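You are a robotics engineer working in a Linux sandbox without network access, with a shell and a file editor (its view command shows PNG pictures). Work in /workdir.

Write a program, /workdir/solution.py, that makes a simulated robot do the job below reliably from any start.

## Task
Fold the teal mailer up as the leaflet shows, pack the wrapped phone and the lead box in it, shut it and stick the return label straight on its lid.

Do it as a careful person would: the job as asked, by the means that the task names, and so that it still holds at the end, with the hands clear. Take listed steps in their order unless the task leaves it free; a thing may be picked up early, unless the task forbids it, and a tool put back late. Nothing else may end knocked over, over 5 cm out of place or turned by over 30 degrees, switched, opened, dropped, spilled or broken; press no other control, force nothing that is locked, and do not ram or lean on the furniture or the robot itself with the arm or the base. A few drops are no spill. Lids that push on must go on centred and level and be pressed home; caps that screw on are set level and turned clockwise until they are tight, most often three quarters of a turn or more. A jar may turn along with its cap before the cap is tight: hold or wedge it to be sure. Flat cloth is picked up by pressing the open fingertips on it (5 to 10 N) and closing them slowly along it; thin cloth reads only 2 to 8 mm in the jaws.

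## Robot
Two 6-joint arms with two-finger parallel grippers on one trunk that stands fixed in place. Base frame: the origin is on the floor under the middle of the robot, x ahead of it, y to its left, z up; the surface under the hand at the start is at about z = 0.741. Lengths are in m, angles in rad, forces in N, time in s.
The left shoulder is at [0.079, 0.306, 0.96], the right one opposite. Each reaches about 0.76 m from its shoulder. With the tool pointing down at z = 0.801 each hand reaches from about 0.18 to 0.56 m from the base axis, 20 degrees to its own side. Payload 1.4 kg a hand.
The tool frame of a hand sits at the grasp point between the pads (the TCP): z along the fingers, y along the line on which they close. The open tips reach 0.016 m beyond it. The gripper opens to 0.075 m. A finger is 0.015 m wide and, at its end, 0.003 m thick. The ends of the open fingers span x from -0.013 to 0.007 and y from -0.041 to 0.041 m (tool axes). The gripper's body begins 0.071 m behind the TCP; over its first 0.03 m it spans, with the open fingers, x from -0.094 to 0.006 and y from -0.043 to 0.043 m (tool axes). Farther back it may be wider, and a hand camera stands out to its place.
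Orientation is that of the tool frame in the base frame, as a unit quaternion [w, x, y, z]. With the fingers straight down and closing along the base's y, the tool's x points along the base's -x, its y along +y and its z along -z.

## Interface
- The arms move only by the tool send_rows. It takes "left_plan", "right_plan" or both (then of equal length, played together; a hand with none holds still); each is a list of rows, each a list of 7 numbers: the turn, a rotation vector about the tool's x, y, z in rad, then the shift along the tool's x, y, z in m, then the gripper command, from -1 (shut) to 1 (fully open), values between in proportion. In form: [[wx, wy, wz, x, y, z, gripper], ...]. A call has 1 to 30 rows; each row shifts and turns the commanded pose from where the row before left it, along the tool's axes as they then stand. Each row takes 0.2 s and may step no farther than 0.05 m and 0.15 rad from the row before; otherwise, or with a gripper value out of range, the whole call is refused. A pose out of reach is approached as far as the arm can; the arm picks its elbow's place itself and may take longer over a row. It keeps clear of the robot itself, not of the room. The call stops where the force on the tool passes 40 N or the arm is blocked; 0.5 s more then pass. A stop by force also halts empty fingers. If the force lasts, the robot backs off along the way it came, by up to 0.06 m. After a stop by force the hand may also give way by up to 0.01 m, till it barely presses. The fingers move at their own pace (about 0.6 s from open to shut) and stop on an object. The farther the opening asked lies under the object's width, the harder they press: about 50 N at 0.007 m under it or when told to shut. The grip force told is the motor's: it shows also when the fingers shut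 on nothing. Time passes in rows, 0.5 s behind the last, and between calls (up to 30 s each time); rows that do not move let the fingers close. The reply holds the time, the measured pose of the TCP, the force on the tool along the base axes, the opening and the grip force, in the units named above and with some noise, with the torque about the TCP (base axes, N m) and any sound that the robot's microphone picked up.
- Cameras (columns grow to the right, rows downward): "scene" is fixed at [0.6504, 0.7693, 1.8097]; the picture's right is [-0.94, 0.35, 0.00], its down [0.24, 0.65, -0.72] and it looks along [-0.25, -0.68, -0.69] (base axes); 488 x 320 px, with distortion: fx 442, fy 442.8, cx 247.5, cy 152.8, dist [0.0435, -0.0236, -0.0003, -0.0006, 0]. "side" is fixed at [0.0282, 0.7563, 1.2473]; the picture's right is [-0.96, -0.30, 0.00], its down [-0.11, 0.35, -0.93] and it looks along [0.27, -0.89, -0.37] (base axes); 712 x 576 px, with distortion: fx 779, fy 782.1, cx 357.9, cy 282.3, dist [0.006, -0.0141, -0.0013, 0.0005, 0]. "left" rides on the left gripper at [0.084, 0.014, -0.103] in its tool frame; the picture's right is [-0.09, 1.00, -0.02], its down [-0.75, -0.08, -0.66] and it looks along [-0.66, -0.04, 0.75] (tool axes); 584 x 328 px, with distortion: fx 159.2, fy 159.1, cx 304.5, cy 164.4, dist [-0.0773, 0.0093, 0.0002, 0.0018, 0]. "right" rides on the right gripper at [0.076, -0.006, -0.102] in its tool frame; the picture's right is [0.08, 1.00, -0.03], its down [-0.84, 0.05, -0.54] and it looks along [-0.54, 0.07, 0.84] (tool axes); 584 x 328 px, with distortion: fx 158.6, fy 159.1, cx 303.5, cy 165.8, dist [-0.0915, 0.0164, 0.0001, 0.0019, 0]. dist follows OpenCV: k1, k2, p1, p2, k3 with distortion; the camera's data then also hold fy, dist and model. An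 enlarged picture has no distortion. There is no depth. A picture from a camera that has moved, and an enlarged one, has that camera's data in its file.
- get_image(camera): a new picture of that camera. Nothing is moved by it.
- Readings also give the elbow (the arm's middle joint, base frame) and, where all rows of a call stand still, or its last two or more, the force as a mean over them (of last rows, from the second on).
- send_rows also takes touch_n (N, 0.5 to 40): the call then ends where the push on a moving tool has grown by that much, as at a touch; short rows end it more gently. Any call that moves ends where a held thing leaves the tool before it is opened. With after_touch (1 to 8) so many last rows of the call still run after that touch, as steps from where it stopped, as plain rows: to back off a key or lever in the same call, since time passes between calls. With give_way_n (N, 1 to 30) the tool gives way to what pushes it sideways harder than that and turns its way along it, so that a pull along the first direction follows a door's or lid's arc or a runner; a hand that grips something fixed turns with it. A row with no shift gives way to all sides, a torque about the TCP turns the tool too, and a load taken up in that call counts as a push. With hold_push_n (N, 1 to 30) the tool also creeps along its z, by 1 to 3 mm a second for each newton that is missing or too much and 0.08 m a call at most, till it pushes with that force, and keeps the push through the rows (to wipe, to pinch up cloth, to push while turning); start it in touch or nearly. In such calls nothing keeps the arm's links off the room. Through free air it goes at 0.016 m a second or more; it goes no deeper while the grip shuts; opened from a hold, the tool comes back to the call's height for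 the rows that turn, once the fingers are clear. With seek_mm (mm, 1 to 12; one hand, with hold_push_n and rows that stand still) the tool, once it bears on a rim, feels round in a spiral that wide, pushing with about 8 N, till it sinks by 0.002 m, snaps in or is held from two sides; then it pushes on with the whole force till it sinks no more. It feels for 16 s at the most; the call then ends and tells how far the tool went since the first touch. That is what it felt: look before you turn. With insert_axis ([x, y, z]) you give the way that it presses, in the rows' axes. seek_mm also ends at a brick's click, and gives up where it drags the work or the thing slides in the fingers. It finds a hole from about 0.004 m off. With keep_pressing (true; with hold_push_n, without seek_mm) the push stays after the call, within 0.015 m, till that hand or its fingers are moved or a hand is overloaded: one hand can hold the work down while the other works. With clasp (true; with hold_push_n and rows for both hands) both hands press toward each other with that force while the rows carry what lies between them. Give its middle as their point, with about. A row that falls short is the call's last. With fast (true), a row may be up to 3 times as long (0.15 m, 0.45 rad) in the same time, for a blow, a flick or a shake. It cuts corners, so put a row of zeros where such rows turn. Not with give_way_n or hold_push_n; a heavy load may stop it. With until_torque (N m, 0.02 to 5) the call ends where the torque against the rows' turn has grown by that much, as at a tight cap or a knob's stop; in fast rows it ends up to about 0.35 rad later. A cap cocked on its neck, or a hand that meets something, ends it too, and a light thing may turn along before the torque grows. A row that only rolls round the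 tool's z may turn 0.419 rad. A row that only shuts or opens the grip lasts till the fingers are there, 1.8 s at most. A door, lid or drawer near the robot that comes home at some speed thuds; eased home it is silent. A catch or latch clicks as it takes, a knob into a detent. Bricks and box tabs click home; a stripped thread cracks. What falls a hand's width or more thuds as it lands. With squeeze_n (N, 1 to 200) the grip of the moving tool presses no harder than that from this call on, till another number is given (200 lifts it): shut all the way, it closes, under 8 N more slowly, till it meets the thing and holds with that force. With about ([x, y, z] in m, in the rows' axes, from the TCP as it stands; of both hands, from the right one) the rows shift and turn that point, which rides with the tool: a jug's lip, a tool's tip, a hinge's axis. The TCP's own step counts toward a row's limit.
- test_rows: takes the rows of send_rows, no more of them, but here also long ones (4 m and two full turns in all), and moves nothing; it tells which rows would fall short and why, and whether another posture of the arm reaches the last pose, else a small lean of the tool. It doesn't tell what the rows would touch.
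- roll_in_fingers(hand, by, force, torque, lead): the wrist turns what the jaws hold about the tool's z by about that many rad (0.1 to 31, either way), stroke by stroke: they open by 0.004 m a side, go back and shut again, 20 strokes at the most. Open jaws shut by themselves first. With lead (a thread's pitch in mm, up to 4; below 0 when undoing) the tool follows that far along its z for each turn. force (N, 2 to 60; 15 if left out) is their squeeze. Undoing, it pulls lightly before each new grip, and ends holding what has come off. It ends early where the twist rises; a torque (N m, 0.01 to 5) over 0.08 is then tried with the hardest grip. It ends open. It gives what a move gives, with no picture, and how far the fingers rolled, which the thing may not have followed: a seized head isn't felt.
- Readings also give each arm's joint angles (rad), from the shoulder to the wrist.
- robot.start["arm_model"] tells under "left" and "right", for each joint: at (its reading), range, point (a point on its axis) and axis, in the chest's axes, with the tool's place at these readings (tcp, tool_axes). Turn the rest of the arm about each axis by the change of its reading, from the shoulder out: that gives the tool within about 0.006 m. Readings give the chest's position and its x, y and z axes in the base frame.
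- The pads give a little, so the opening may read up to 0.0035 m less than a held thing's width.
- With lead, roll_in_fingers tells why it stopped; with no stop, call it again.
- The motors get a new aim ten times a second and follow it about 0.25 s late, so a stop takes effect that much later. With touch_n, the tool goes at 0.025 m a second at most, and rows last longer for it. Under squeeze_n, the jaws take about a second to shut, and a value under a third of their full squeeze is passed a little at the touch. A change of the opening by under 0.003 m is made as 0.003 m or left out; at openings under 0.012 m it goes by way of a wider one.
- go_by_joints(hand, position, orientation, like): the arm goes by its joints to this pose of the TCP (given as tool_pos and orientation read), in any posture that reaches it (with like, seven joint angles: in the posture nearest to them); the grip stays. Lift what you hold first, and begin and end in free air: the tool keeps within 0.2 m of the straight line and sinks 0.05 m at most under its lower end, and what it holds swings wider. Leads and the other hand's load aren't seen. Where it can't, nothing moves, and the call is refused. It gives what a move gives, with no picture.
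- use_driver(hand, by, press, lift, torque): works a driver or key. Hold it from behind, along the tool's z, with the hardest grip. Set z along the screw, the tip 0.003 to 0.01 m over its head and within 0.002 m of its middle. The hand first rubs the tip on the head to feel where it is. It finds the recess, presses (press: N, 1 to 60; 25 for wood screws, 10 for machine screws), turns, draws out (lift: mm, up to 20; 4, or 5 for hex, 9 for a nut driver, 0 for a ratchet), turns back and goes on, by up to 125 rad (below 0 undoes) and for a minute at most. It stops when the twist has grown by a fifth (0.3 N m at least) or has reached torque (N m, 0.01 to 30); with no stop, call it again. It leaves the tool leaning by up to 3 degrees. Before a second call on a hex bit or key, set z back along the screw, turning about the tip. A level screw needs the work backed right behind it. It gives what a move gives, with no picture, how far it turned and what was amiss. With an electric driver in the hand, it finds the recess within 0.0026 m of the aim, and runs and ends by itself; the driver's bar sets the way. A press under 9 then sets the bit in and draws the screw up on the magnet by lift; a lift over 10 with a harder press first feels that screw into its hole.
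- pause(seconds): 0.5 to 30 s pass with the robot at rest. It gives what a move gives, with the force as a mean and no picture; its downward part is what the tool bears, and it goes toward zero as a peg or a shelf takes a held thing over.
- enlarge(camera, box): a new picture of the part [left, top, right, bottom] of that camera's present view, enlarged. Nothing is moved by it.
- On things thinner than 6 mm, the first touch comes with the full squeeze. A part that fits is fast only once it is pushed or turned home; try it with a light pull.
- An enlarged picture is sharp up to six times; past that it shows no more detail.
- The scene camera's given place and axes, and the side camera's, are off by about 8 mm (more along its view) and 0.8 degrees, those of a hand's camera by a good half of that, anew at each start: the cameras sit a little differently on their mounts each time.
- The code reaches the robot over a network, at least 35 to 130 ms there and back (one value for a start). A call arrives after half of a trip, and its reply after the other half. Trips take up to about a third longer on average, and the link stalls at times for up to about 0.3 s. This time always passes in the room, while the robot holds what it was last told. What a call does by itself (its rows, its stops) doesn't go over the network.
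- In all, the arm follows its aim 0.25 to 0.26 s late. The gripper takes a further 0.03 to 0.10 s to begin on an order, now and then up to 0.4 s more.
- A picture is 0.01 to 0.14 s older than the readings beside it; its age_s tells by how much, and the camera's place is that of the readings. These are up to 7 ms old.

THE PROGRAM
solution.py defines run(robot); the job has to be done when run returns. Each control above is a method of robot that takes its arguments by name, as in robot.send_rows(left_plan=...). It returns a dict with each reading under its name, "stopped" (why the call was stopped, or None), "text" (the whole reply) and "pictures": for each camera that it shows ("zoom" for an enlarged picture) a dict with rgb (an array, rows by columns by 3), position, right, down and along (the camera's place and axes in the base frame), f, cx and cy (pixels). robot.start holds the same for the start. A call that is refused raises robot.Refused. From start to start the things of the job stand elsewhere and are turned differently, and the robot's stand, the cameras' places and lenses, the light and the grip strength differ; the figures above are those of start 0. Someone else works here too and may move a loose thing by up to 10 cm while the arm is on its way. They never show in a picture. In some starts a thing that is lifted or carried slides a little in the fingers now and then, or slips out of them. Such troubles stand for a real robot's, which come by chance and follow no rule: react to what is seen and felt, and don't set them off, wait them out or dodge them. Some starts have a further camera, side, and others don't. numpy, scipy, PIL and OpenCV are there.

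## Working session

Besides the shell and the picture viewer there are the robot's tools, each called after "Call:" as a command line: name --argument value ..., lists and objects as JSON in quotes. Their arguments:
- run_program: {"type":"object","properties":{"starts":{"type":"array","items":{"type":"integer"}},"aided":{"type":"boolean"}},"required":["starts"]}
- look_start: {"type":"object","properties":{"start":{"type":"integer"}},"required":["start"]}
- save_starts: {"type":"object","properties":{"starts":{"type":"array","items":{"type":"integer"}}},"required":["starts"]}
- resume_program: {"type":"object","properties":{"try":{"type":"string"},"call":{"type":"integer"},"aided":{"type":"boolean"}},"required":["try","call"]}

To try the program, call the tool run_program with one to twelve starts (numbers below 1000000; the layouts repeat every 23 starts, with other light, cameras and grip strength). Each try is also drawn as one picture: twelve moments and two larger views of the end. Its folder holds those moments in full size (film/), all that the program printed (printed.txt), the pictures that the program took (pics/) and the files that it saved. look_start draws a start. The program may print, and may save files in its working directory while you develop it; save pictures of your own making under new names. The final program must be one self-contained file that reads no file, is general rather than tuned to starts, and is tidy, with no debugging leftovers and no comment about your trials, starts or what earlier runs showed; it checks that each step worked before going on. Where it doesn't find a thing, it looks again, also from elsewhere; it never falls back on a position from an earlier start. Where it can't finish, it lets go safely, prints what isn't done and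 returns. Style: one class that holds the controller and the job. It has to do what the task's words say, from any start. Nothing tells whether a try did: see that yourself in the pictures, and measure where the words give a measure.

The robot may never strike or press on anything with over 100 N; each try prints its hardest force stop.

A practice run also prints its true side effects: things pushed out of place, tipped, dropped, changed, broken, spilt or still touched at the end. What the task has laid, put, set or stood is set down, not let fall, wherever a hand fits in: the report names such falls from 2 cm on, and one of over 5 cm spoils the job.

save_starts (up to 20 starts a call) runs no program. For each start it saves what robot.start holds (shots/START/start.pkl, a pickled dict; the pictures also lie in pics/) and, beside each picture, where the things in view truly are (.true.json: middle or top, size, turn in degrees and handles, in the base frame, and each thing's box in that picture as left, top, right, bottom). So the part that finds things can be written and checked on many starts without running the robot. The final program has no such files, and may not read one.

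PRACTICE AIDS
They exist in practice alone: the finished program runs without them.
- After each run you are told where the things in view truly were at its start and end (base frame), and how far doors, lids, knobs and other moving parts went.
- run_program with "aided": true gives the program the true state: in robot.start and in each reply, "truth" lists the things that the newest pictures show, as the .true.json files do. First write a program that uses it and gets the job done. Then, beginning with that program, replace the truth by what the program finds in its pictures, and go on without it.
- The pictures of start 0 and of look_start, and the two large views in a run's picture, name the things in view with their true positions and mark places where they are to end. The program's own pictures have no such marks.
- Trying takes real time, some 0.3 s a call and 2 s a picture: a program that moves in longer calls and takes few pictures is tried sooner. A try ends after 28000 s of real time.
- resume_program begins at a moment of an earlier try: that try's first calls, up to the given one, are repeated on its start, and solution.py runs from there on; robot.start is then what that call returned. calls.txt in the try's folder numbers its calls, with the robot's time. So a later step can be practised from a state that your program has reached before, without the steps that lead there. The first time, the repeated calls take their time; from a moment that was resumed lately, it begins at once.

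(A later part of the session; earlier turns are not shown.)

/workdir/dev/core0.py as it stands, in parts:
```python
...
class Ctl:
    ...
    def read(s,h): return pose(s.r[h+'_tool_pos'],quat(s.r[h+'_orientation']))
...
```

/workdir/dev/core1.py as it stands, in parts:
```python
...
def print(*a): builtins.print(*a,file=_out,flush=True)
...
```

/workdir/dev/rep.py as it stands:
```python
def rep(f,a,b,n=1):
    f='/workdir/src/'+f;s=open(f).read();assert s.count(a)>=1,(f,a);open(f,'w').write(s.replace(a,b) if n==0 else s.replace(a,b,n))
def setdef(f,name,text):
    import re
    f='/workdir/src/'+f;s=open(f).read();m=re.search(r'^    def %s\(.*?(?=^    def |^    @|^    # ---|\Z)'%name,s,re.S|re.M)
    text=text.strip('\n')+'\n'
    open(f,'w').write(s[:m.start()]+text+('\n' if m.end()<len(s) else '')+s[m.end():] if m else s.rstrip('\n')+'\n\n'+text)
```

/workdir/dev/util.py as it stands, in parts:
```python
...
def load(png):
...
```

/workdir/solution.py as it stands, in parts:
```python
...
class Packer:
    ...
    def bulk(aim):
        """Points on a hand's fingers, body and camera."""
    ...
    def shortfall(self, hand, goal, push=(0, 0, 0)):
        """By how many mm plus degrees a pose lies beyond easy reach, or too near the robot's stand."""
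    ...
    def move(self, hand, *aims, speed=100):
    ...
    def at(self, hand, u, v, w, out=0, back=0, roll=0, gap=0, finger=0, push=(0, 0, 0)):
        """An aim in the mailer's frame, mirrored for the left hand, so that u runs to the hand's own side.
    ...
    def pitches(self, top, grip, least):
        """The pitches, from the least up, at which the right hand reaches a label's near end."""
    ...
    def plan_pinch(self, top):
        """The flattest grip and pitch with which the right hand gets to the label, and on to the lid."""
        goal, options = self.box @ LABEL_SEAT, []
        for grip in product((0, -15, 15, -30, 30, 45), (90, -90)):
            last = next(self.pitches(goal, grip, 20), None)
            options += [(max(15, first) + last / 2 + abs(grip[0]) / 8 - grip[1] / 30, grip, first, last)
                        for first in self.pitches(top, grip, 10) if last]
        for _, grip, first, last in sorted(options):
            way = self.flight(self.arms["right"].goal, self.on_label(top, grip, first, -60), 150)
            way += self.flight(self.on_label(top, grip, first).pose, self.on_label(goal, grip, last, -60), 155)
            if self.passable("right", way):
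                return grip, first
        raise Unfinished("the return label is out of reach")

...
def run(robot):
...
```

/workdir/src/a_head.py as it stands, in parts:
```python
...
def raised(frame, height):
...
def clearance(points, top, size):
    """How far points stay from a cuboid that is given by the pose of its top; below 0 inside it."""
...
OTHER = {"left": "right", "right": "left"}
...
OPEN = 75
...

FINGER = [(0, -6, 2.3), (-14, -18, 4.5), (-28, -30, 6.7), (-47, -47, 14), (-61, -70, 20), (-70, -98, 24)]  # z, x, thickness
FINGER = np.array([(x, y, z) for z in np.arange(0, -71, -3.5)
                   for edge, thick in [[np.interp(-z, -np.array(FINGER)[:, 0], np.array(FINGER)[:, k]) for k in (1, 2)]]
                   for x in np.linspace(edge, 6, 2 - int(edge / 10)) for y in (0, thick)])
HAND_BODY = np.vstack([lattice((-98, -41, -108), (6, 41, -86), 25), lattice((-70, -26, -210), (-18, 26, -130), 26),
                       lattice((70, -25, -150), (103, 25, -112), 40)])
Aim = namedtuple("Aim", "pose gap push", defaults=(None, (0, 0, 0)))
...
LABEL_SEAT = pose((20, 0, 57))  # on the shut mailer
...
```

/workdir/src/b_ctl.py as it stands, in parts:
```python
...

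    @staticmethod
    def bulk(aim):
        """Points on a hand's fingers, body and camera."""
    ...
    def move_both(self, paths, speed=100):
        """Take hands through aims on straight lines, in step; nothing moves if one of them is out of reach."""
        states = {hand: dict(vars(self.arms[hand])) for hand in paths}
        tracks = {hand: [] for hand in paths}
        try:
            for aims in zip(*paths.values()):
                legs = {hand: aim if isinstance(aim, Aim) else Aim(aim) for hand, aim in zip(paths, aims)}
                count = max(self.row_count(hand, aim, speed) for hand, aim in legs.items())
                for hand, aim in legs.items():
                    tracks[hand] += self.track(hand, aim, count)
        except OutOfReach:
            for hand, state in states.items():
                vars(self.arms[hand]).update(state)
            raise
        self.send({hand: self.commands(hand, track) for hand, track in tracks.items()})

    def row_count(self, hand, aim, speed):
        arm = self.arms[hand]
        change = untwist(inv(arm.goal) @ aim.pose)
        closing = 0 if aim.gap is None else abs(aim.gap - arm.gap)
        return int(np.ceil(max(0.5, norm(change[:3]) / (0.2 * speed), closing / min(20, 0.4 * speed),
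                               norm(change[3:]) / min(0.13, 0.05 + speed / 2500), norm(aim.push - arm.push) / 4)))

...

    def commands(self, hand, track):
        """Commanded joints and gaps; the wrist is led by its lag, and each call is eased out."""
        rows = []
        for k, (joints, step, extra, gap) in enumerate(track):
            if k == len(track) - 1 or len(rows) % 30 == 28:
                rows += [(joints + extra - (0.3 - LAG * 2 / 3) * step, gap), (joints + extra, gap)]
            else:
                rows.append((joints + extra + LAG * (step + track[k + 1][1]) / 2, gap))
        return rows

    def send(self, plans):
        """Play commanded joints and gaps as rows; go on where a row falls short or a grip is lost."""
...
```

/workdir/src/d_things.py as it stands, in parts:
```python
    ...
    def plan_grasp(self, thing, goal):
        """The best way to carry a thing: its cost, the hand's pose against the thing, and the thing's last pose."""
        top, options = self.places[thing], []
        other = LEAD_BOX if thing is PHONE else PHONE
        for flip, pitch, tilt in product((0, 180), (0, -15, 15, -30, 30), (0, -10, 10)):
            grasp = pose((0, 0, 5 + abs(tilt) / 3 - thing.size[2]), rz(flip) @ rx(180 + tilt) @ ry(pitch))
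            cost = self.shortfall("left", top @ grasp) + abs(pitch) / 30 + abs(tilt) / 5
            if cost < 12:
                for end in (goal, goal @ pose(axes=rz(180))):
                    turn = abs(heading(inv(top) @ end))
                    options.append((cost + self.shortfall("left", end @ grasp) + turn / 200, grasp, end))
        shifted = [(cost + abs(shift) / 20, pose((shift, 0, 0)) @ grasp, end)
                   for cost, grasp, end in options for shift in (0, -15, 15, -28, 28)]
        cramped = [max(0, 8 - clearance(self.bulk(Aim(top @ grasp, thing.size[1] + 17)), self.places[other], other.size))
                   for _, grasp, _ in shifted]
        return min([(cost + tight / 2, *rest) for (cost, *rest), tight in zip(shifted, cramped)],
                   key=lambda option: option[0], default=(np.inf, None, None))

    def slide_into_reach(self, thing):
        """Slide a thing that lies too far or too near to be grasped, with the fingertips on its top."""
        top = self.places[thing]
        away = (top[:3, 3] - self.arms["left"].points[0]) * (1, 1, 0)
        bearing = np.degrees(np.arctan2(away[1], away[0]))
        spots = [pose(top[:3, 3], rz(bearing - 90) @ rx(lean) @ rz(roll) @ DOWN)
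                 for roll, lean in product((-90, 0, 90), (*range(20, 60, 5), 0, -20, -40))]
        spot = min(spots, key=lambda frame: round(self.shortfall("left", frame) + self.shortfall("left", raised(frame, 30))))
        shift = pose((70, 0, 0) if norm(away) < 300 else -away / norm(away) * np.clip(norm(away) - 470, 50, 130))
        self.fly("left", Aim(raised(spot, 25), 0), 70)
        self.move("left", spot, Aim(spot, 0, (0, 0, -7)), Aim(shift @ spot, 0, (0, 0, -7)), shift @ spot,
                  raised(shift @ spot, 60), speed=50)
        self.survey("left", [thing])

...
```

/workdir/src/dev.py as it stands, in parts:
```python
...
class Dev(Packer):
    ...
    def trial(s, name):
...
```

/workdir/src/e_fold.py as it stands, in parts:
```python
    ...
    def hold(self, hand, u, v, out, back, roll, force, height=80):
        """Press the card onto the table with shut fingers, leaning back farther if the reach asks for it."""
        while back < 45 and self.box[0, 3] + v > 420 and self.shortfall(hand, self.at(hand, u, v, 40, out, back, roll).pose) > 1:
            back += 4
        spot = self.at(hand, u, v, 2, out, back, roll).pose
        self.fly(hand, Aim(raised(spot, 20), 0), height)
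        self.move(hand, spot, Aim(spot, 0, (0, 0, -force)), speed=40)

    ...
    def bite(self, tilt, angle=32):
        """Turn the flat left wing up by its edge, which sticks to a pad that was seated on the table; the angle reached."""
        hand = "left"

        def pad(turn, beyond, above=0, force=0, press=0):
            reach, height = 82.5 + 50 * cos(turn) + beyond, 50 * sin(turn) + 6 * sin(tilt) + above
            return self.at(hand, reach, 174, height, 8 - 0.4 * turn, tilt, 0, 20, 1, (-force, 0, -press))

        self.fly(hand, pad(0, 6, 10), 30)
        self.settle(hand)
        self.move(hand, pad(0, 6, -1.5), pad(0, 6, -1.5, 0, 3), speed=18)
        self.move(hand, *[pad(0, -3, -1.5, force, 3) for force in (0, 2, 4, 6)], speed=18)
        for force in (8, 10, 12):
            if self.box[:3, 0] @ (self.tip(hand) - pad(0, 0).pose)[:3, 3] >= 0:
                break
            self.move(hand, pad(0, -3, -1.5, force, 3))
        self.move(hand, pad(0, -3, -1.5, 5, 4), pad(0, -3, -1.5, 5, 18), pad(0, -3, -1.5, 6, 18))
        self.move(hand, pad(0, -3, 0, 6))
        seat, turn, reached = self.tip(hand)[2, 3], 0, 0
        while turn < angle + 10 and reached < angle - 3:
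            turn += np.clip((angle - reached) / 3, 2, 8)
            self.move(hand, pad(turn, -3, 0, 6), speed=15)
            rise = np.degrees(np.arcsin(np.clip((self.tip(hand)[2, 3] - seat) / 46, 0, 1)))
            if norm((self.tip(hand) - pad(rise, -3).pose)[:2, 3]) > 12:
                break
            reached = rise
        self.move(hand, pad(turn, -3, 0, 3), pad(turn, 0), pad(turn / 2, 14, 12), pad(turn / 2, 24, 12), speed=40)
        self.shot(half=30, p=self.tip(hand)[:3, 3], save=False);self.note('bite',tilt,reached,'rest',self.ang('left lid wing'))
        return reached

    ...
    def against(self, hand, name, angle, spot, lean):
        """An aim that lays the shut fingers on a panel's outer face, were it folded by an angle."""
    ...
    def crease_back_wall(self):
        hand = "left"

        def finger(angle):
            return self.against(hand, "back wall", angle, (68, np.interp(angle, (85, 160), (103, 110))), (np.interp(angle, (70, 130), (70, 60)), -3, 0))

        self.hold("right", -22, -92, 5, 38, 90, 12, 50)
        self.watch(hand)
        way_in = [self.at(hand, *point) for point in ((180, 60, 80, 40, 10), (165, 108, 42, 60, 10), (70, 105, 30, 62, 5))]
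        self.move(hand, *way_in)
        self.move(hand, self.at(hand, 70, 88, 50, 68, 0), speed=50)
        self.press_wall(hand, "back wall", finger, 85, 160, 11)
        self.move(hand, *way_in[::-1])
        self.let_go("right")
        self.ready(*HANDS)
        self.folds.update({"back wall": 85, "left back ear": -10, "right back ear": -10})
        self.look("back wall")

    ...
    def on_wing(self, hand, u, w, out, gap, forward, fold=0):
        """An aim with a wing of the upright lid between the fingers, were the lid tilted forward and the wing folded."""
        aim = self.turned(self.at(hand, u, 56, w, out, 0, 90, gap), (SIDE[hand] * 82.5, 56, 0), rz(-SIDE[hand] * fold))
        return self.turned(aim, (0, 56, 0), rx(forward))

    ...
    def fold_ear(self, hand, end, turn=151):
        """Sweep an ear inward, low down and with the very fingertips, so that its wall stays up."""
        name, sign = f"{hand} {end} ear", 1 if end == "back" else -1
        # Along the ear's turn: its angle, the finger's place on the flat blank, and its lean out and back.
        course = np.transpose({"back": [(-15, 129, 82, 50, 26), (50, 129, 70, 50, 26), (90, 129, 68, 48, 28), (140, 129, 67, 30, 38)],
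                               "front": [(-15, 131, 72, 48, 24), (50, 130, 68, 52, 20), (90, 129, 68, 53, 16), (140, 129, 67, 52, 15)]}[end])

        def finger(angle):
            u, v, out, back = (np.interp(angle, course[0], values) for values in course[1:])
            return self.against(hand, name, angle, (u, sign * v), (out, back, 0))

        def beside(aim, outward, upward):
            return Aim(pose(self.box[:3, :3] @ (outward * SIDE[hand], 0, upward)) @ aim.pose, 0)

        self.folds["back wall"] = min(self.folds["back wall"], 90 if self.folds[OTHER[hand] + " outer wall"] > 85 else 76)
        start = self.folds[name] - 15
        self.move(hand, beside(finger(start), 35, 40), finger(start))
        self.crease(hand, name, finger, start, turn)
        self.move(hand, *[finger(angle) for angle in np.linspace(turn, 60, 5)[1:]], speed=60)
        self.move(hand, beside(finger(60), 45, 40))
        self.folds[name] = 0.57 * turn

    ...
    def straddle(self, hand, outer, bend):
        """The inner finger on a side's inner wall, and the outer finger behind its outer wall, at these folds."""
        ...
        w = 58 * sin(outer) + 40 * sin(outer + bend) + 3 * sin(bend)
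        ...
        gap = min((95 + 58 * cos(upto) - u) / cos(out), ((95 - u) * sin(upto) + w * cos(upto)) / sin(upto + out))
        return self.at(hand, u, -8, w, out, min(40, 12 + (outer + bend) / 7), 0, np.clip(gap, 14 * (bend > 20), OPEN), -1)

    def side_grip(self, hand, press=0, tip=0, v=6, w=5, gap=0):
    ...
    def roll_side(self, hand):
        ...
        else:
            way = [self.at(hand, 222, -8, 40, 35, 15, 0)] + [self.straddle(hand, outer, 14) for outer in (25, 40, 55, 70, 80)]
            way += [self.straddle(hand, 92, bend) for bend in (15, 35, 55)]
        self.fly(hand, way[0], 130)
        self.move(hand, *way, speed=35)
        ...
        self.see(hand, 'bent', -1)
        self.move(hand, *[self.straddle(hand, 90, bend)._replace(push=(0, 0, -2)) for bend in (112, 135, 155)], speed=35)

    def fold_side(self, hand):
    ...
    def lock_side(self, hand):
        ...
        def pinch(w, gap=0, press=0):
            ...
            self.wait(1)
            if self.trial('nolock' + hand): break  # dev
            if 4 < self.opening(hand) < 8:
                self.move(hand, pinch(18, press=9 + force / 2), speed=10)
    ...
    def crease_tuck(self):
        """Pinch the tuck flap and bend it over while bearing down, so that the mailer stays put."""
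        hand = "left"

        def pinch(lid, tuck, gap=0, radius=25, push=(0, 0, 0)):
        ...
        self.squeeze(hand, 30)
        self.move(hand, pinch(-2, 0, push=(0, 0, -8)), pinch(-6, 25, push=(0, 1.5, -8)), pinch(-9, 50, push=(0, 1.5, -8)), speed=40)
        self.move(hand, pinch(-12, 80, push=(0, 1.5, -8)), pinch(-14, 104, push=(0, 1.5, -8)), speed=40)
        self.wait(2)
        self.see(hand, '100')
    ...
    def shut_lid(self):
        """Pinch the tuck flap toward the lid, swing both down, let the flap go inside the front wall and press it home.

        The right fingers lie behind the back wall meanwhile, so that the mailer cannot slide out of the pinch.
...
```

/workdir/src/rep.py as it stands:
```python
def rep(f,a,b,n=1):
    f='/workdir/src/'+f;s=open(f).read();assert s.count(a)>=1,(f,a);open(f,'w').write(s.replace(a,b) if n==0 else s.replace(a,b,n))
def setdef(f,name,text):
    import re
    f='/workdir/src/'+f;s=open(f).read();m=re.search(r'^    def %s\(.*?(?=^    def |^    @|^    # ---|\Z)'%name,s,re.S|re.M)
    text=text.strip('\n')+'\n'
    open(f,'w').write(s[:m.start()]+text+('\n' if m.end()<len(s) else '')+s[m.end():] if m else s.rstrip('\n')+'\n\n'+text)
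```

```bash
cd /workdir; for f in $(grep -l "grip (30\|grip (45\|grip (15" runs/1[01]*/out.txt); do echo "== $f"; awk '/checkpoint shut/{p=1} p' $f | cut -c1-190 | grep -v "watch\|MISREAD" | head -24; done
```

```text
== runs/112_start33/out.txt
[667 t1055 c30] == checkpoint shut call 667
[688 t1074 c31] found 1.00 label err (-0.5,-1.5,0.2) -0.5 
[689 t1074 c31] every row is in reach
[689 t1074 c31] grip (30, 90) 15
[709 t1108 c32] look 81 0.46 [431.  67.] -92.7 err [-1. -2.] -0.7 tilt 0 fw=88(89) bw=90(91)
[712 t1108 c32] hanging 30 0.74 [6.3 8.8] -0.6 gap 0.0 label (23,16,96) 1 tilt 37 [0.82, 0.872] lid (-1,-1,55) 91.5
[718 t1121 c32] pressed label (19,-3,63) 2 tilt 2 [0.806, 0.821] lid (-1,-1,55) 91.4
[732 t1174 c33] == checkpoint stick_label call 732
[735 t1177 c33] look 233 0.60 [431.  68.] -92.7 err [-2. -1.] -0.7 tilt 0 fw=88(89) bw=90(91)
[741 t1182 c34] look 558 0.65 [432.  70.] -92.5 err [-1.  1.] -0.5 tilt 0 fw=88 bw=90 l=93
[743 t1182 c34] end 0.80 [ 1.1 -4.8] 1.1 label (21,-3,57) 1 tilt 2 [0.804, 0.809] lid (1,1,55) 91.5
[744 t1184 c34] == checkpoint inspect call 744
== runs/112_start43/out.txt
[662 t1069 c30] == checkpoint shut call 662
[677 t1085 c31] found 1.00 label err (1.2,-0.4,0.2) 0.4 
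[678 t1085 c32] right hand would fall short: row 14, 15 (row 14: the arm would meet the robot's body; short by 0.032 m and 0.0 rad; another posture of the arm reaches
[679 t1085 c32] right hand would fall short: row 14 (row 14: the arm would meet the robot's body; short by 0.017 m and 0.0 rad; another posture of the arm reaches the
[680 t1085 c32] every row is in reach
[680 t1085 c32] grip (45, -90) 15
[697 t1116 c32] look 85 0.52 [435. 105.] -88.6 err [ 0. -3.] 0.4 tilt 0 fw=88(89) bw=90(91)
[700 t1116 c32] hanging 25 0.82 [6.4 3.5] -0.6 gap 0.3 label (25,9,91) 0 tilt 33 [0.809, 0.856] lid (2,-1,56) 91.5
[706 t1128 c33] pressed label (14,2,71) 0 tilt 29 [0.798, 0.826] lid (-0,1,56) 91.3
[720 t1181 c33] == checkpoint stick_label call 720
[723 t1184 c33] look 198 0.56 [431. 113.] -90.5 err [-1.  1.] 0.5 tilt 0 fw=88(89) bw=90(91)
[729 t1189 c34] look 574 0.65 [432. 116.] -90.5 err [-0.  3.] 0.5 tilt 0 fw=88 bw=90 l=92
[731 t1189 c34] end 0.80 [-5.7 -1.3] 1.2 label (17,-2,57) 1 tilt 2 [0.796, 0.8] lid (3,1,56) 91.5
[732 t1191 c34] == checkpoint inspect call 732
== runs/112_start44/out.txt
[696 t1068 c37] == checkpoint shut call 696
[717 t1087 c38] found 0.80 label err (-0.0,-0.3,0.2) -0.4 
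[718 t1087 c38] every row is in reach
[718 t1087 c38] grip (15, 90) 10
[740 t1122 c39] look 91 0.55 [427. 104.] -91.7 err [-1. -3.] 0.3 tilt 0 fw=88(89) bw=90(91)
[743 t1122 c39] hanging 30 0.75 [-1.5  0.6] -1.5 gap 0.3 label (18,10,95) 0 tilt 37 [0.8, 0.852] lid (2,0,56) 91.0
[749 t1134 c39] pressed label (20,3,64) 1 tilt 2 [0.787, 0.802] lid (3,-1,56) 90.9
[763 t1187 c40] == checkpoint stick_label call 763
[766 t1190 c40] look 238 0.61 [424. 106.] -91.9 err [-3.  1.] 0.1 tilt 0 fw=88(87) bw=90(91)
[772 t1194 c41] look 317 0.39 [425. 108.] -92.2 err [-2.  2.] -0.2 tilt 0 fw=88 bw=90 l=92
[774 t1194 c41] end 0.80 [-3.2  3.3] 1.9 label (19,3,57) 2 tilt 2 [0.786, 0.79] lid (2,2,56) 90.9
[775 t1196 c41] == checkpoint inspect call 775
== runs/118_start26/out.txt
[741 t1093 c40] == checkpoint shut call 741
[768 t1115 c41] found 1.00 label err (-0.0,-1.2,0.2) -0.0 
[769 t1115 c42] every row is in reach
[769 t1115 c42] grip (45, -90) 25
[800 t1157 c42] look 72 0.49 [421.  92.] -92.0 err [-0. -0.] -0.0 tilt 0 fw=88(89) bw=90(91)
[803 t1157 c43] hanging 30 0.67 [4.5 2.9] -2.1 gap 0.4 label (25,11,95) -1 tilt 38 [0.808, 0.862] lid (3,-1,56) 91.4
[809 t1168 c43] pressed label (19,7,70) -1 tilt 21 [0.797, 0.823] lid (-1,3,56) 91.1
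[823 t1220 c43] == checkpoint stick_label call 823
[826 t1223 c43] look 176 0.88 [425.  99.] -93.9 err [-3.  1.] 0.1 tilt 0 fw=88(89) bw=90(91)
[832 t1228 c44] look 508 0.58 [427. 100.] -93.6 err [-0.  3.] 0.4 tilt 0 fw=88 bw=90 l=92
[834 t1228 c44] end 0.80 [0.4 4.1] 0.7 label (23,3,57) 1 tilt 2 [0.795, 0.799] lid (3,1,56) 91.5
[835 t1230 c44] == checkpoint inspect call 835
== runs/118_start39/out.txt
[760 t1125 c40] == checkpoint shut call 760
[781 t1143 c41] found 1.00 label err (-0.0,-0.6,0.2) 0.6 
[782 t1143 c41] every row is in reach
[782 t1143 c41] grip (30, -90) 10
[802 t1175 c42] look 89 0.53 [426.  70.] -90.6 err [-1. -2.] 0.4 tilt 0 fw=88(89) bw=90(91)
[805 t1175 c42] hanging 30 0.86 [-2.5  2.4] -0.5 gap 0.2 label (18,10,93) -1 tilt 37 [0.812, 0.865] lid (2,-1,55) 91.3
[811 t1188 c42] pressed label (21,3,63) -2 tilt 2 [0.802, 0.817] lid (-2,1,55) 91.5
[825 t1239 c43] == checkpoint stick_label call 825
[828 t1242 c43] look 218 0.56 [428.  76.] -92.0 err [-1.  0.] 0.0 tilt 0 fw=88(89) bw=90(91)
[834 t1247 c45] look 462 0.53 [428.  78.] -91.5 err [-0.  2.] 0.5 tilt 0 fw=88 bw=90 l=93
[836 t1247 c45] end 0.80 [ 2.7 -0.9] 0.3 label (25,1,57) -1 tilt 2 [0.801, 0.805] lid (2,0,55) 91.5
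[837 t1249 c45] == checkpoint inspect call 837
== runs/118_start41/out.txt
[793 t1194 c41] == checkpoint shut call 793
[814 t1213 c42] found 0.99 label err (0.1,1.1,0.2) 0.8 
[815 t1213 c43] every row is in reach
[815 t1213 c43] grip (30, 90) 10
[833 t1246 c44] look 60 0.35 [426.  67.] -91.2 err [ 1. -1.] 0.8 tilt 0 fw=88(89) bw=90(91)
[836 t1246 c44] hanging 30 0.86 [4.4 3.7] -1.2 gap 0.3 label (24,11,95) -0 tilt 37 [0.803, 0.856] lid (3,-4,56) 91.5
[842 t1258 c44] pressed label (24,2,64) -2 tilt 2 [0.79, 0.805] lid (1,-4,56) 91.4
[856 t1311 c44] == checkpoint stick_label call 856
[859 t1314 c45] look 230 0.59 [424.  70.] -93.1 err [-1.  0.] -0.1 tilt 0 fw=88(89) bw=90(91)
[865 t1319 c46] look 491 0.56 [426.  75.] -92.8 err [2. 5.] 0.2 tilt 0 fw=88 bw=90 l=92
[867 t1319 c46] end 0.80 [2.7 4. ] -0.6 label (27,4,57) -1 tilt 2 [0.789, 0.793] lid (5,-2,56) 91.5
[868 t1321 c46] == checkpoint inspect call 868
```

```bash
cd /workdir; ls; ls view keep dev | head -80; ls *.md notes* 2>/dev/null
```

```text
dev
keep
pics
runs
shots
solution.py
src
start0
view
dev:
L
M
S
T
W
Z
c1.py
c2.py
cal_006_start13.pkl
cal_006_start14.pkl
core0.py
core1.py
e1.py
e2.py
e3.py
e4.py
e5.py
e6.py
e7.py
e8.py
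f1.py
geo.py
guard.pkl
last.sh
lay.py
layouts.pkl
mkck.py
mont.py
old_side.py
r1.py
r2.py
r3.py
reg.py
rep.py
summ.py
util.py
vis0.py

keep:
final121.py
src112
src118
src121

view:
a.png
b.png
blank_raw.png
scenes0.png
scenes1.png
sides.png
```

```bash
cd /workdir; python3 - <<'E'
from PIL import Image
import glob
o=Image.new('RGB',(1500,1000))
for k,s in enumerate((117,121,123,125,129,134)):
    im=Image.open(f'runs/121_start{s}/film/00_0s.png').convert('RGB'); W,H=im.size
    o.paste(im.crop((int(W*.55),0,W,int(H*.85))).resize((500,500),Image.LANCZOS),(k%3*500,k//3*500))
print(W,H)
o.save('view/a.png')
E
ls runs/001_start*/pics runs/002_start*/pics | head -40
```

```text
640 400ls: cannot access 'runs/001_start*/pics': No such file or directory
ls: cannot access 'runs/002_start*/pics': No such file or directory
```

View /workdir/view/a.png

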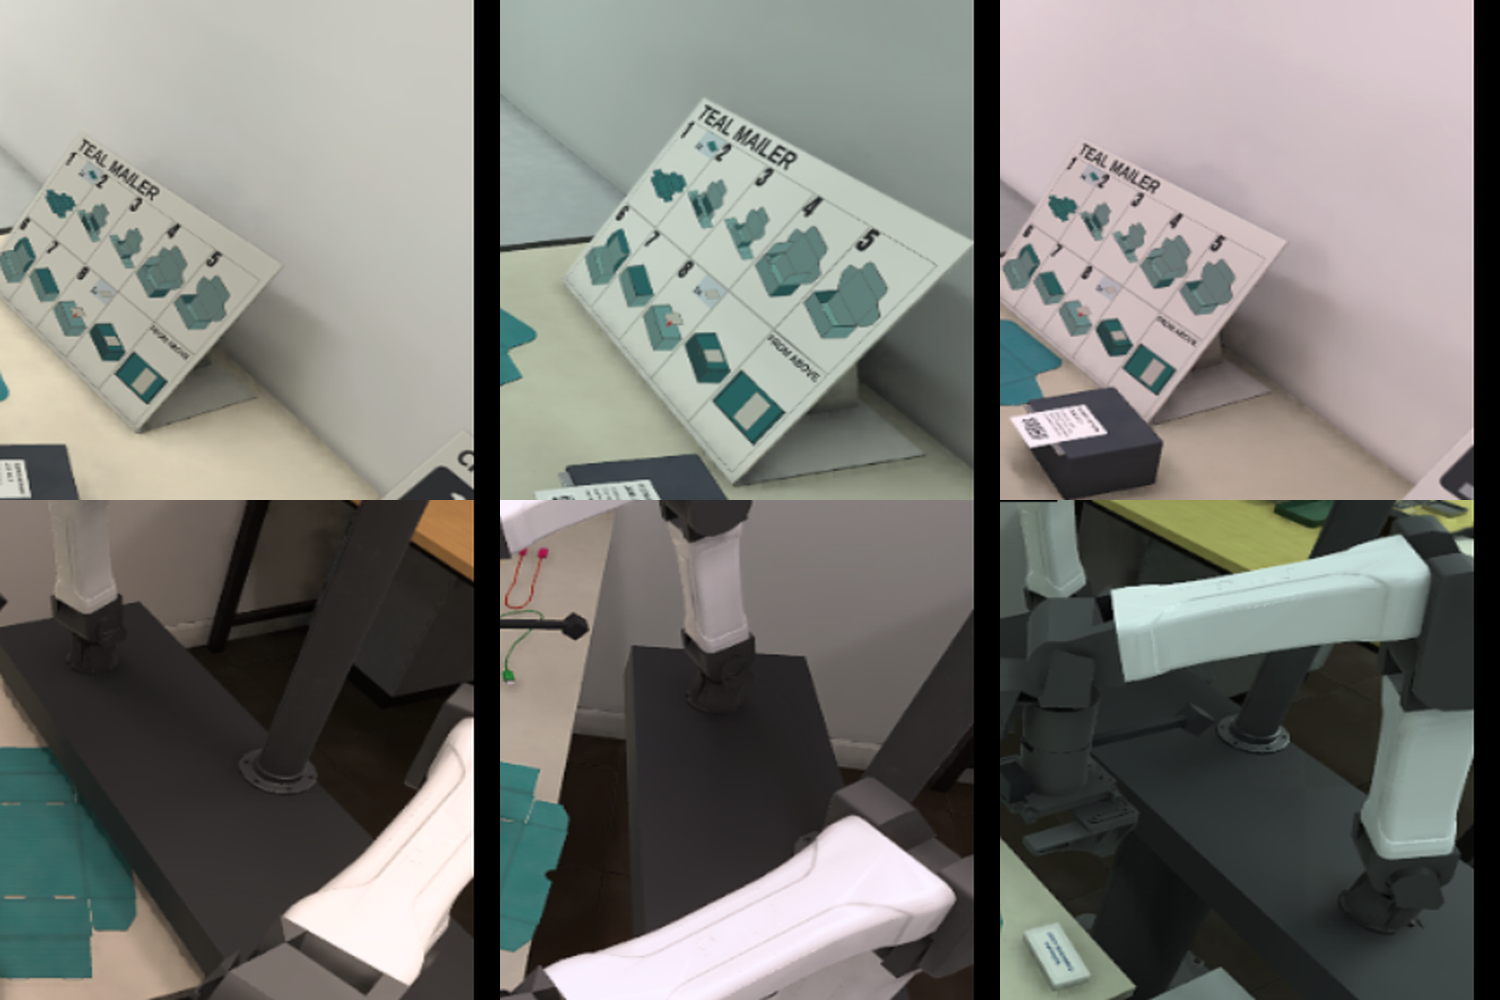

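```bash
cd /workdir; python3 - <<'E'
import json,glob,cv2,numpy as np
# rectify the leaflet from the last right-hand picture of each try, on a plane leaning like the leaflet
tiles=[]
for d in sorted(glob.glob('runs/121_start*')):
    fs=sorted(glob.glob(d+'/pics/*_zoom.json'))
    best=None
    for f in fs[:60]:
        j=json.load(open(f))
        if j['position'][1]<-0.0 and j['along'][0]>0.75 and j['f']<260:
            sc=j['position'][0]+j['along'][0]*0.3
            if best is None or sc>best[0]: best=(sc,f)
    im=cv2.imread(best[1].replace('json','png'))[::-1,::-1]
    tiles.append(cv2.resize(im,(500,280)))
cv2.imwrite('view/a.png',np.vstack([np.hstack(tiles[k:k+3]) for k in range(0,12,3)]))
E
```

```text
(no output)
```

View /workdir/view/a.png

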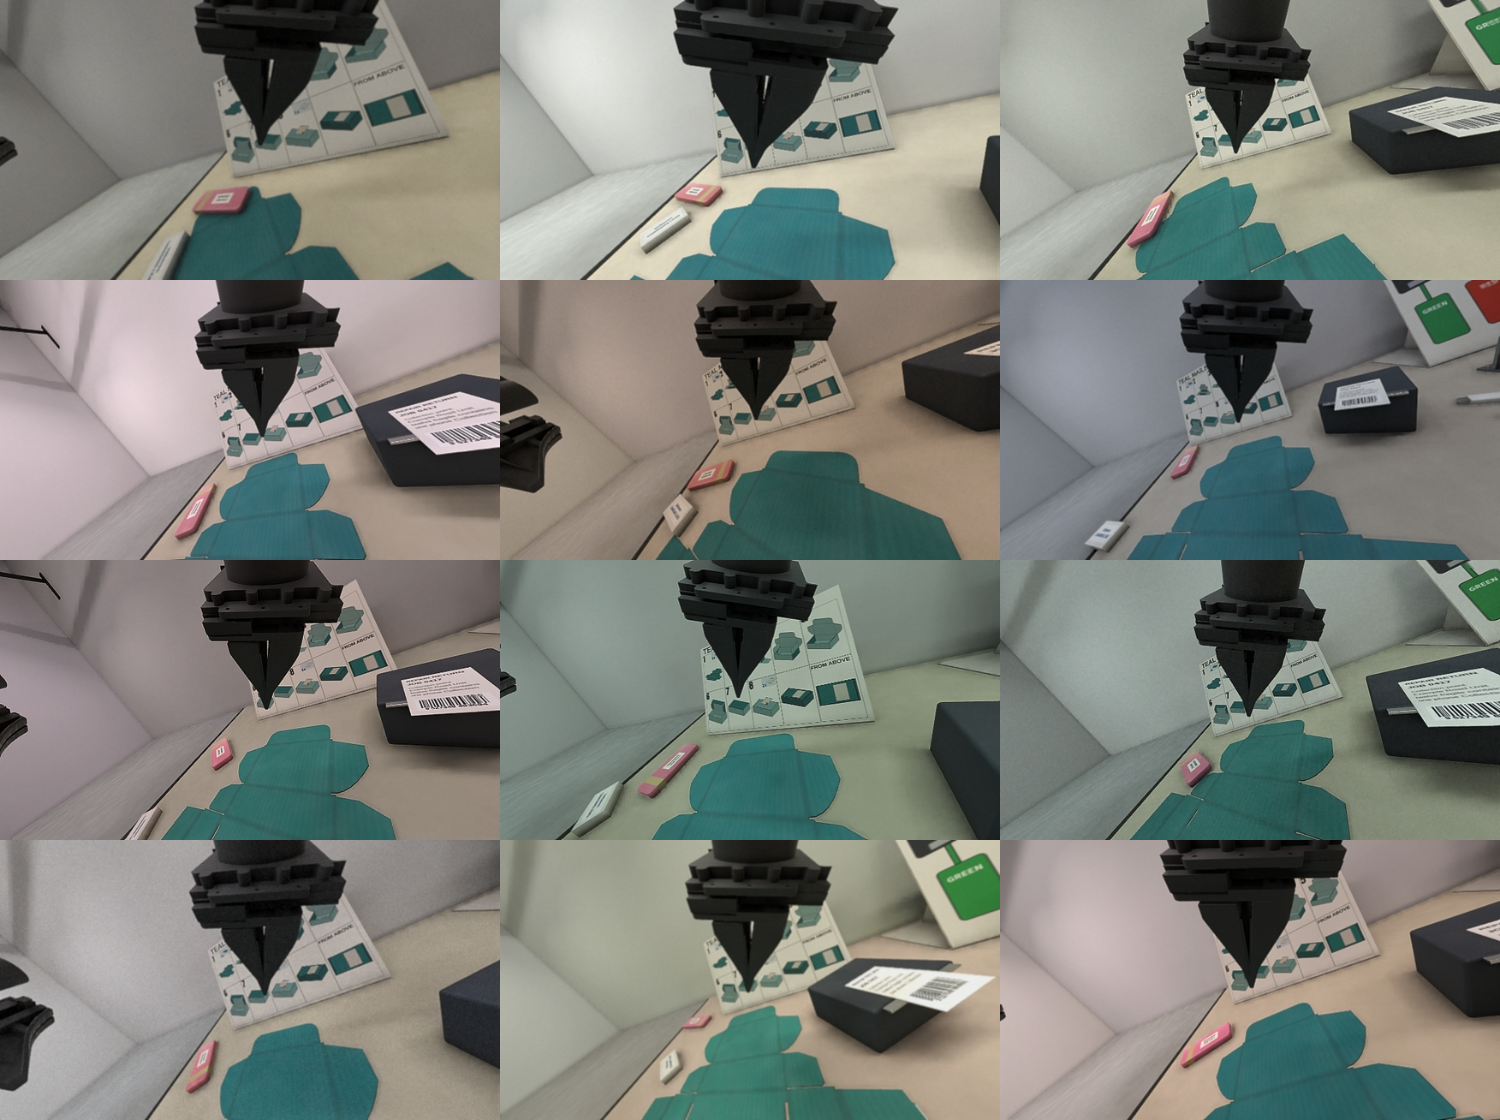

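```bash
cd /workdir/src; python3 - <<'E'
from rep import *
rep('f_label.py','''        """The flattest grip and pitch with which the right hand gets to the label, and on to the lid."""
        goal, options = self.box @ LABEL_SEAT, []
        for grip in product((0, -15, 15, -30, 30, 45), (90, -90)):
            last = next(self.pitches(goal, grip, 20), None)
            options += [(max(15, first) + last / 2 + abs(grip[0]) / 8 - grip[1] / 30, grip, first, last)
                        for first in self.pitches(top, grip, 10) if last]
''','''        """The flattest grip and pitch with which the right hand gets to the label, and on to the lid.

        A hand that swings far to the left is in the left arm's way, so that is the last choice.
        """
        goal, options = self.box @ LABEL_SEAT, []
        for grip in product((0, -15, 15, -30, 30, 45), (90, -90)):
            (swing, roll), last = grip, next(self.pitches(goal, grip, 20), None)
            awkward = abs(swing) / 8 - roll / 30 + 40 * (swing < -15)
            options += [(max(15, first) + last / 2 + awkward, grip, first, last)
                        for first in self.pitches(top, grip, 10) if last]
''')
rep('a_head.py','''FINGER = [(0, -6, 2.3), (-14, -18, 4.5), (-28, -30, 6.7), (-47, -47, 14), (-61, -70, 20), (-70, -98, 24)]  # z, x, thickness
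FINGER = np.array([(x, y, z) for z in np.arange(0, -71, -3.5)
                   for edge, thick in [[np.interp(-z, -np.array(FINGER)[:, 0], np.array(FINGER)[:, k]) for k in (1, 2)]]
                   for x in np.linspace(edge, 6, 2 - int(edge / 10)) for y in (0, thick)])
''','''
def shape_finger():
    """Points on the two faces of a finger, which widens and thickens from its tip on."""
    lengths, points = (0, 14, 28, 47, 61, 70), []
    for length in np.arange(0, 71, 3.5):
        width = np.interp(length, lengths, (6, 18, 30, 47, 70, 98))
        thickness = np.interp(length, lengths, (2.3, 4.5, 6.7, 14, 20, 24))
        points += product(np.linspace(-width, 6, 2 + int(width / 10)), (0, thickness), [-length])
    return np.array(points)


FINGER = shape_finger()
''')
rep('d_things.py','''        cramped = [max(0, 8 - clearance(self.bulk(Aim(top @ grasp, thing.size[1] + 17)), self.places[other], other.size))
                   for _, grasp, _ in shifted]
''','''        bulks = [self.bulk(Aim(top @ grasp, thing.size[1] + 17)) for _, grasp, _ in shifted]
        cramped = [max(0, 8 - clearance(bulk, self.places[other], other.size)) for bulk in bulks]
''')
rep('d_things.py','''        spot = min(spots, key=lambda frame: round(self.shortfall("left", frame) + self.shortfall("left", raised(frame, 30))))
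''','''        spot = min(spots, key=lambda frame: round(sum(self.shortfall("left", raised(frame, w)) for w in (0, 30))))
''')
rep('e_fold.py','''        while back < 45 and self.box[0, 3] + v > 420 and self.shortfall(hand, self.at(hand, u, v, 40, out, back, roll).pose) > 1:
''','''        far = self.box[0, 3] + v > 420
        while far and back < 45 and self.shortfall(hand, self.at(hand, u, v, 40, out, back, roll).pose) > 1:
''')
rep('e_fold.py','''"""Turn the flat left wing up by its edge, which sticks to a pad that was seated on the table; the angle reached."""''',
 '''"""Turn the flat left wing up by its edge, which sticks to a pad seated on the table; the angle reached."""''')
rep('e_fold.py','''            return self.against(hand, "back wall", angle, (68, np.interp(angle, (85, 160), (103, 110))), (np.interp(angle, (70, 130), (70, 60)), -3, 0))
''','''            v, out = np.interp(angle, (85, 160), (103, 110)), np.interp(angle, (70, 130), (70, 60))
            return self.against(hand, "back wall", angle, (68, v), (out, -3, 0))
''')
rep('e_fold.py','''        way_in = [self.at(hand, *point) for point in ((180, 60, 80, 40, 10), (165, 108, 42, 60, 10), (70, 105, 30, 62, 5))]
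''','''        way_in = [self.at(hand, *point)
                  for point in ((180, 60, 80, 40, 10), (165, 108, 42, 60, 10), (70, 105, 30, 62, 5))]
''')
rep('e_fold.py','''"""An aim with a wing of the upright lid between the fingers, were the lid tilted forward and the wing folded."""''',
 '''"""An aim with a wing between the fingers, were the upright lid tilted forward and the wing folded."""''')
rep('e_fold.py','''        course = np.transpose({"back": [(-15, 129, 82, 50, 26), (50, 129, 70, 50, 26), (90, 129, 68, 48, 28), (140, 129, 67, 30, 38)],
                               "front": [(-15, 131, 72, 48, 24), (50, 130, 68, 52, 20), (90, 129, 68, 53, 16), (140, 129, 67, 52, 15)]}[end])
''','''        course = np.transpose({
            "back": [(-15, 129, 82, 50, 26), (50, 129, 70, 50, 26), (90, 129, 68, 48, 28), (140, 129, 67, 30, 38)],
            "front": [(-15, 131, 72, 48, 24), (50, 130, 68, 52, 20), (90, 129, 68, 53, 16), (140, 129, 67, 52, 15)],
        }[end])
''')
rep('e_fold.py','''        self.folds["back wall"] = min(self.folds["back wall"], 90 if self.folds[OTHER[hand] + " outer wall"] > 85 else 76)
''','''        braced = self.folds[OTHER[hand] + " outer wall"] > 85
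        self.folds["back wall"] = min(self.folds["back wall"], 90 if braced else 76)
''')
rep('e_fold.py','''        return self.at(hand, u, -8, w, out, min(40, 12 + (outer + bend) / 7), 0, np.clip(gap, 14 * (bend > 20), OPEN), -1)
''','''        back = min(40, 12 + (outer + bend) / 7)
        return self.at(hand, u, -8, w, out, back, 0, np.clip(gap, 14 * (bend > 20), OPEN), -1)
''')
rep('e_fold.py','''            way = [self.at(hand, 222, -8, 40, 35, 15, 0)] + [self.straddle(hand, outer, 14) for outer in (25, 40, 55, 70, 80)]
''','''            way = [self.at(hand, 222, -8, 40, 35, 15, 0)]
            way += [self.straddle(hand, outer, 14) for outer in (25, 40, 55, 70, 80)]
''')
rep('e_fold.py','''        self.move(hand, *[self.straddle(hand, 90, bend)._replace(push=(0, 0, -2)) for bend in (112, 135, 155)], speed=35)
''','''        way_down = [self.straddle(hand, 90, bend)._replace(push=(0, 0, -2)) for bend in (112, 135, 155)]
        self.move(hand, *way_down, speed=35)
''')
rep('e_fold.py','''            if self.trial('nolock' + hand): break  # dev
''','')
E
python3 - <<'E'
import importlib.util,numpy as np,ast,subprocess,collections,re
print(subprocess.run('./final.py',capture_output=True,text=True).stdout)
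def load(p):
    s=importlib.util.spec_from_file_location('m',p);m=importlib.util.module_from_spec(s);s.loader.exec_module(m);return m
a=load('/workdir/keep/final121.py');b=load('/workdir/solution.py')
print(a.FINGER.shape,b.FINGER.shape,np.allclose(a.FINGER,b.FINGER))
src=open('/workdir/solution.py').read()
t=ast.parse(src)
names=[n.name for n in ast.walk(t) if isinstance(n,(ast.FunctionDef,ast.ClassDef))]+[x.id for n in t.body if isinstance(n,ast.Assign) for x in ast.walk(n.targets[0]) if isinstance(x,ast.Name)]
print('unused',[n for n in names if len(re.findall(r'\b'+n+r'\b',src))<2])
for f in ast.walk(t):
    if isinstance(f,ast.FunctionDef):
        st={x.id for x in ast.walk(f) if isinstance(x,ast.Name) and isinstance(x.ctx,ast.Store)}|{x.arg for x in f.args.args}
        ld={x.id for x in ast.walk(f) if isinstance(x,ast.Name) and isinstance(x.ctx,ast.Load)}
        if st-ld-{'_','self'}: print(f.name,st-ld-{'_','self'})
E
ls /workdir/runs/112_start23/ck_*; grep "checkpoint\| grip" /workdir/runs/112_start23/out.txt
```

```text
1955 lines; over 120: [1653, 1779]

(234, 3) (234, 3) True
unused ['run', '__init__']
commands {'hand'}
/workdir/runs/112_start23/ck_calibrate.pkl
/workdir/runs/112_start23/ck_fold_all_ears.pkl
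/workdir/runs/112_start23/ck_fold_back_wall.pkl
/workdir/runs/112_start23/ck_fold_flaps.pkl
/workdir/runs/112_start23/ck_fold_front_wall.pkl
/workdir/runs/112_start23/ck_fold_sides.pkl
/workdir/runs/112_start23/ck_inspect.pkl
/workdir/runs/112_start23/ck_make_room.pkl
/workdir/runs/112_start23/ck_pack.pkl
/workdir/runs/112_start23/ck_shut.pkl
/workdir/runs/112_start23/ck_stick_label.pkl
[58 t66 c3] == checkpoint calibrate call 58
[160 t190 c8] == checkpoint make_room call 160
[229 t327 c11] == checkpoint fold_back_wall call 229
[269 t410 c13] == checkpoint fold_front_wall call 269
[345 t554 c16] == checkpoint fold_all_ears call 345
[547 t822 c22] == checkpoint fold_sides call 547
[620 t921 c25] == checkpoint pack call 620
[714 t1076 c30] == checkpoint fold_flaps call 714
[745 t1123 c33] == checkpoint shut call 745
[767 t1141 c35] grip (-15, 90) 30
[821 t1246 c36] == checkpoint stick_label call 821
[833 t1255 c37] == checkpoint inspect call 833
```

```bash
cd /workdir/src; python3 - <<'E'
from rep import *
rep('b_ctl.py','self.send({hand: self.commands(hand, track) for','self.send({hand: self.commands(track) for')
rep('b_ctl.py','    def commands(self, hand, track):','    @staticmethod\n    def commands(track):')
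rep('b_ctl.py','''        closing = 0 if aim.gap is None else abs(aim.gap - arm.gap)
        return int(np.ceil(max(0.5, norm(change[:3]) / (0.2 * speed), closing / min(20, 0.4 * speed),''','''        stroke = 0 if aim.gap is None else abs(aim.gap - arm.gap)
        return int(np.ceil(max(0.5, norm(change[:3]) / (0.2 * speed), stroke / min(20, 0.4 * speed),''')
rep('e_fold.py','''        self.move(hand, pinch(-2, 0, push=(0, 0, -8)), pinch(-6, 25, push=(0, 1.5, -8)), pinch(-9, 50, push=(0, 1.5, -8)), speed=40)
        self.move(hand, pinch(-12, 80, push=(0, 1.5, -8)), pinch(-14, 104, push=(0, 1.5, -8)), speed=40)
''','''        self.move(hand, pinch(-2, 0, push=(0, 0, -8)), pinch(-6, 25, push=down), pinch(-9, 50, push=down), speed=40)
        self.move(hand, pinch(-12, 80, push=down), pinch(-14, 104, push=down), speed=40)
''')
rep('e_fold.py','''so that the mailer stays put."""
        hand = "left"
''','''so that the mailer stays put."""
        hand, down = "left", (0, 1.5, -8)
''')
rep('e_fold.py','''"""Pinch the tuck flap toward the lid, swing both down, let the flap go inside the front wall and press it home.
''','''"""Pinch the tuck flap toward the lid, swing both down, let it go inside the front wall and press it home.
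''')
E
./final.py; awk 'length>120' ../solution.py
```

```text
1956 lines; over 120: [1780]
        """Hang the label over the lid and see how it sits in the fingers; the pitch and the seat to aim for, or None."""
```

```bash
cd /workdir/src; python3 - <<'E'
from rep import *
rep('f_label.py','"""Hang the label over the lid and see how it sits in the fingers; the pitch and the seat to aim for, or None."""','"""Hang the label over the lid and see how it sits in the fingers; the pitch and seat to aim for, or None."""')
E
./final.py; mkdir -p ../keep/src122; cp *.py ../keep/src122; cp ../solution.py ../keep/final122.py
```

```text
1956 lines; over 120: []
```

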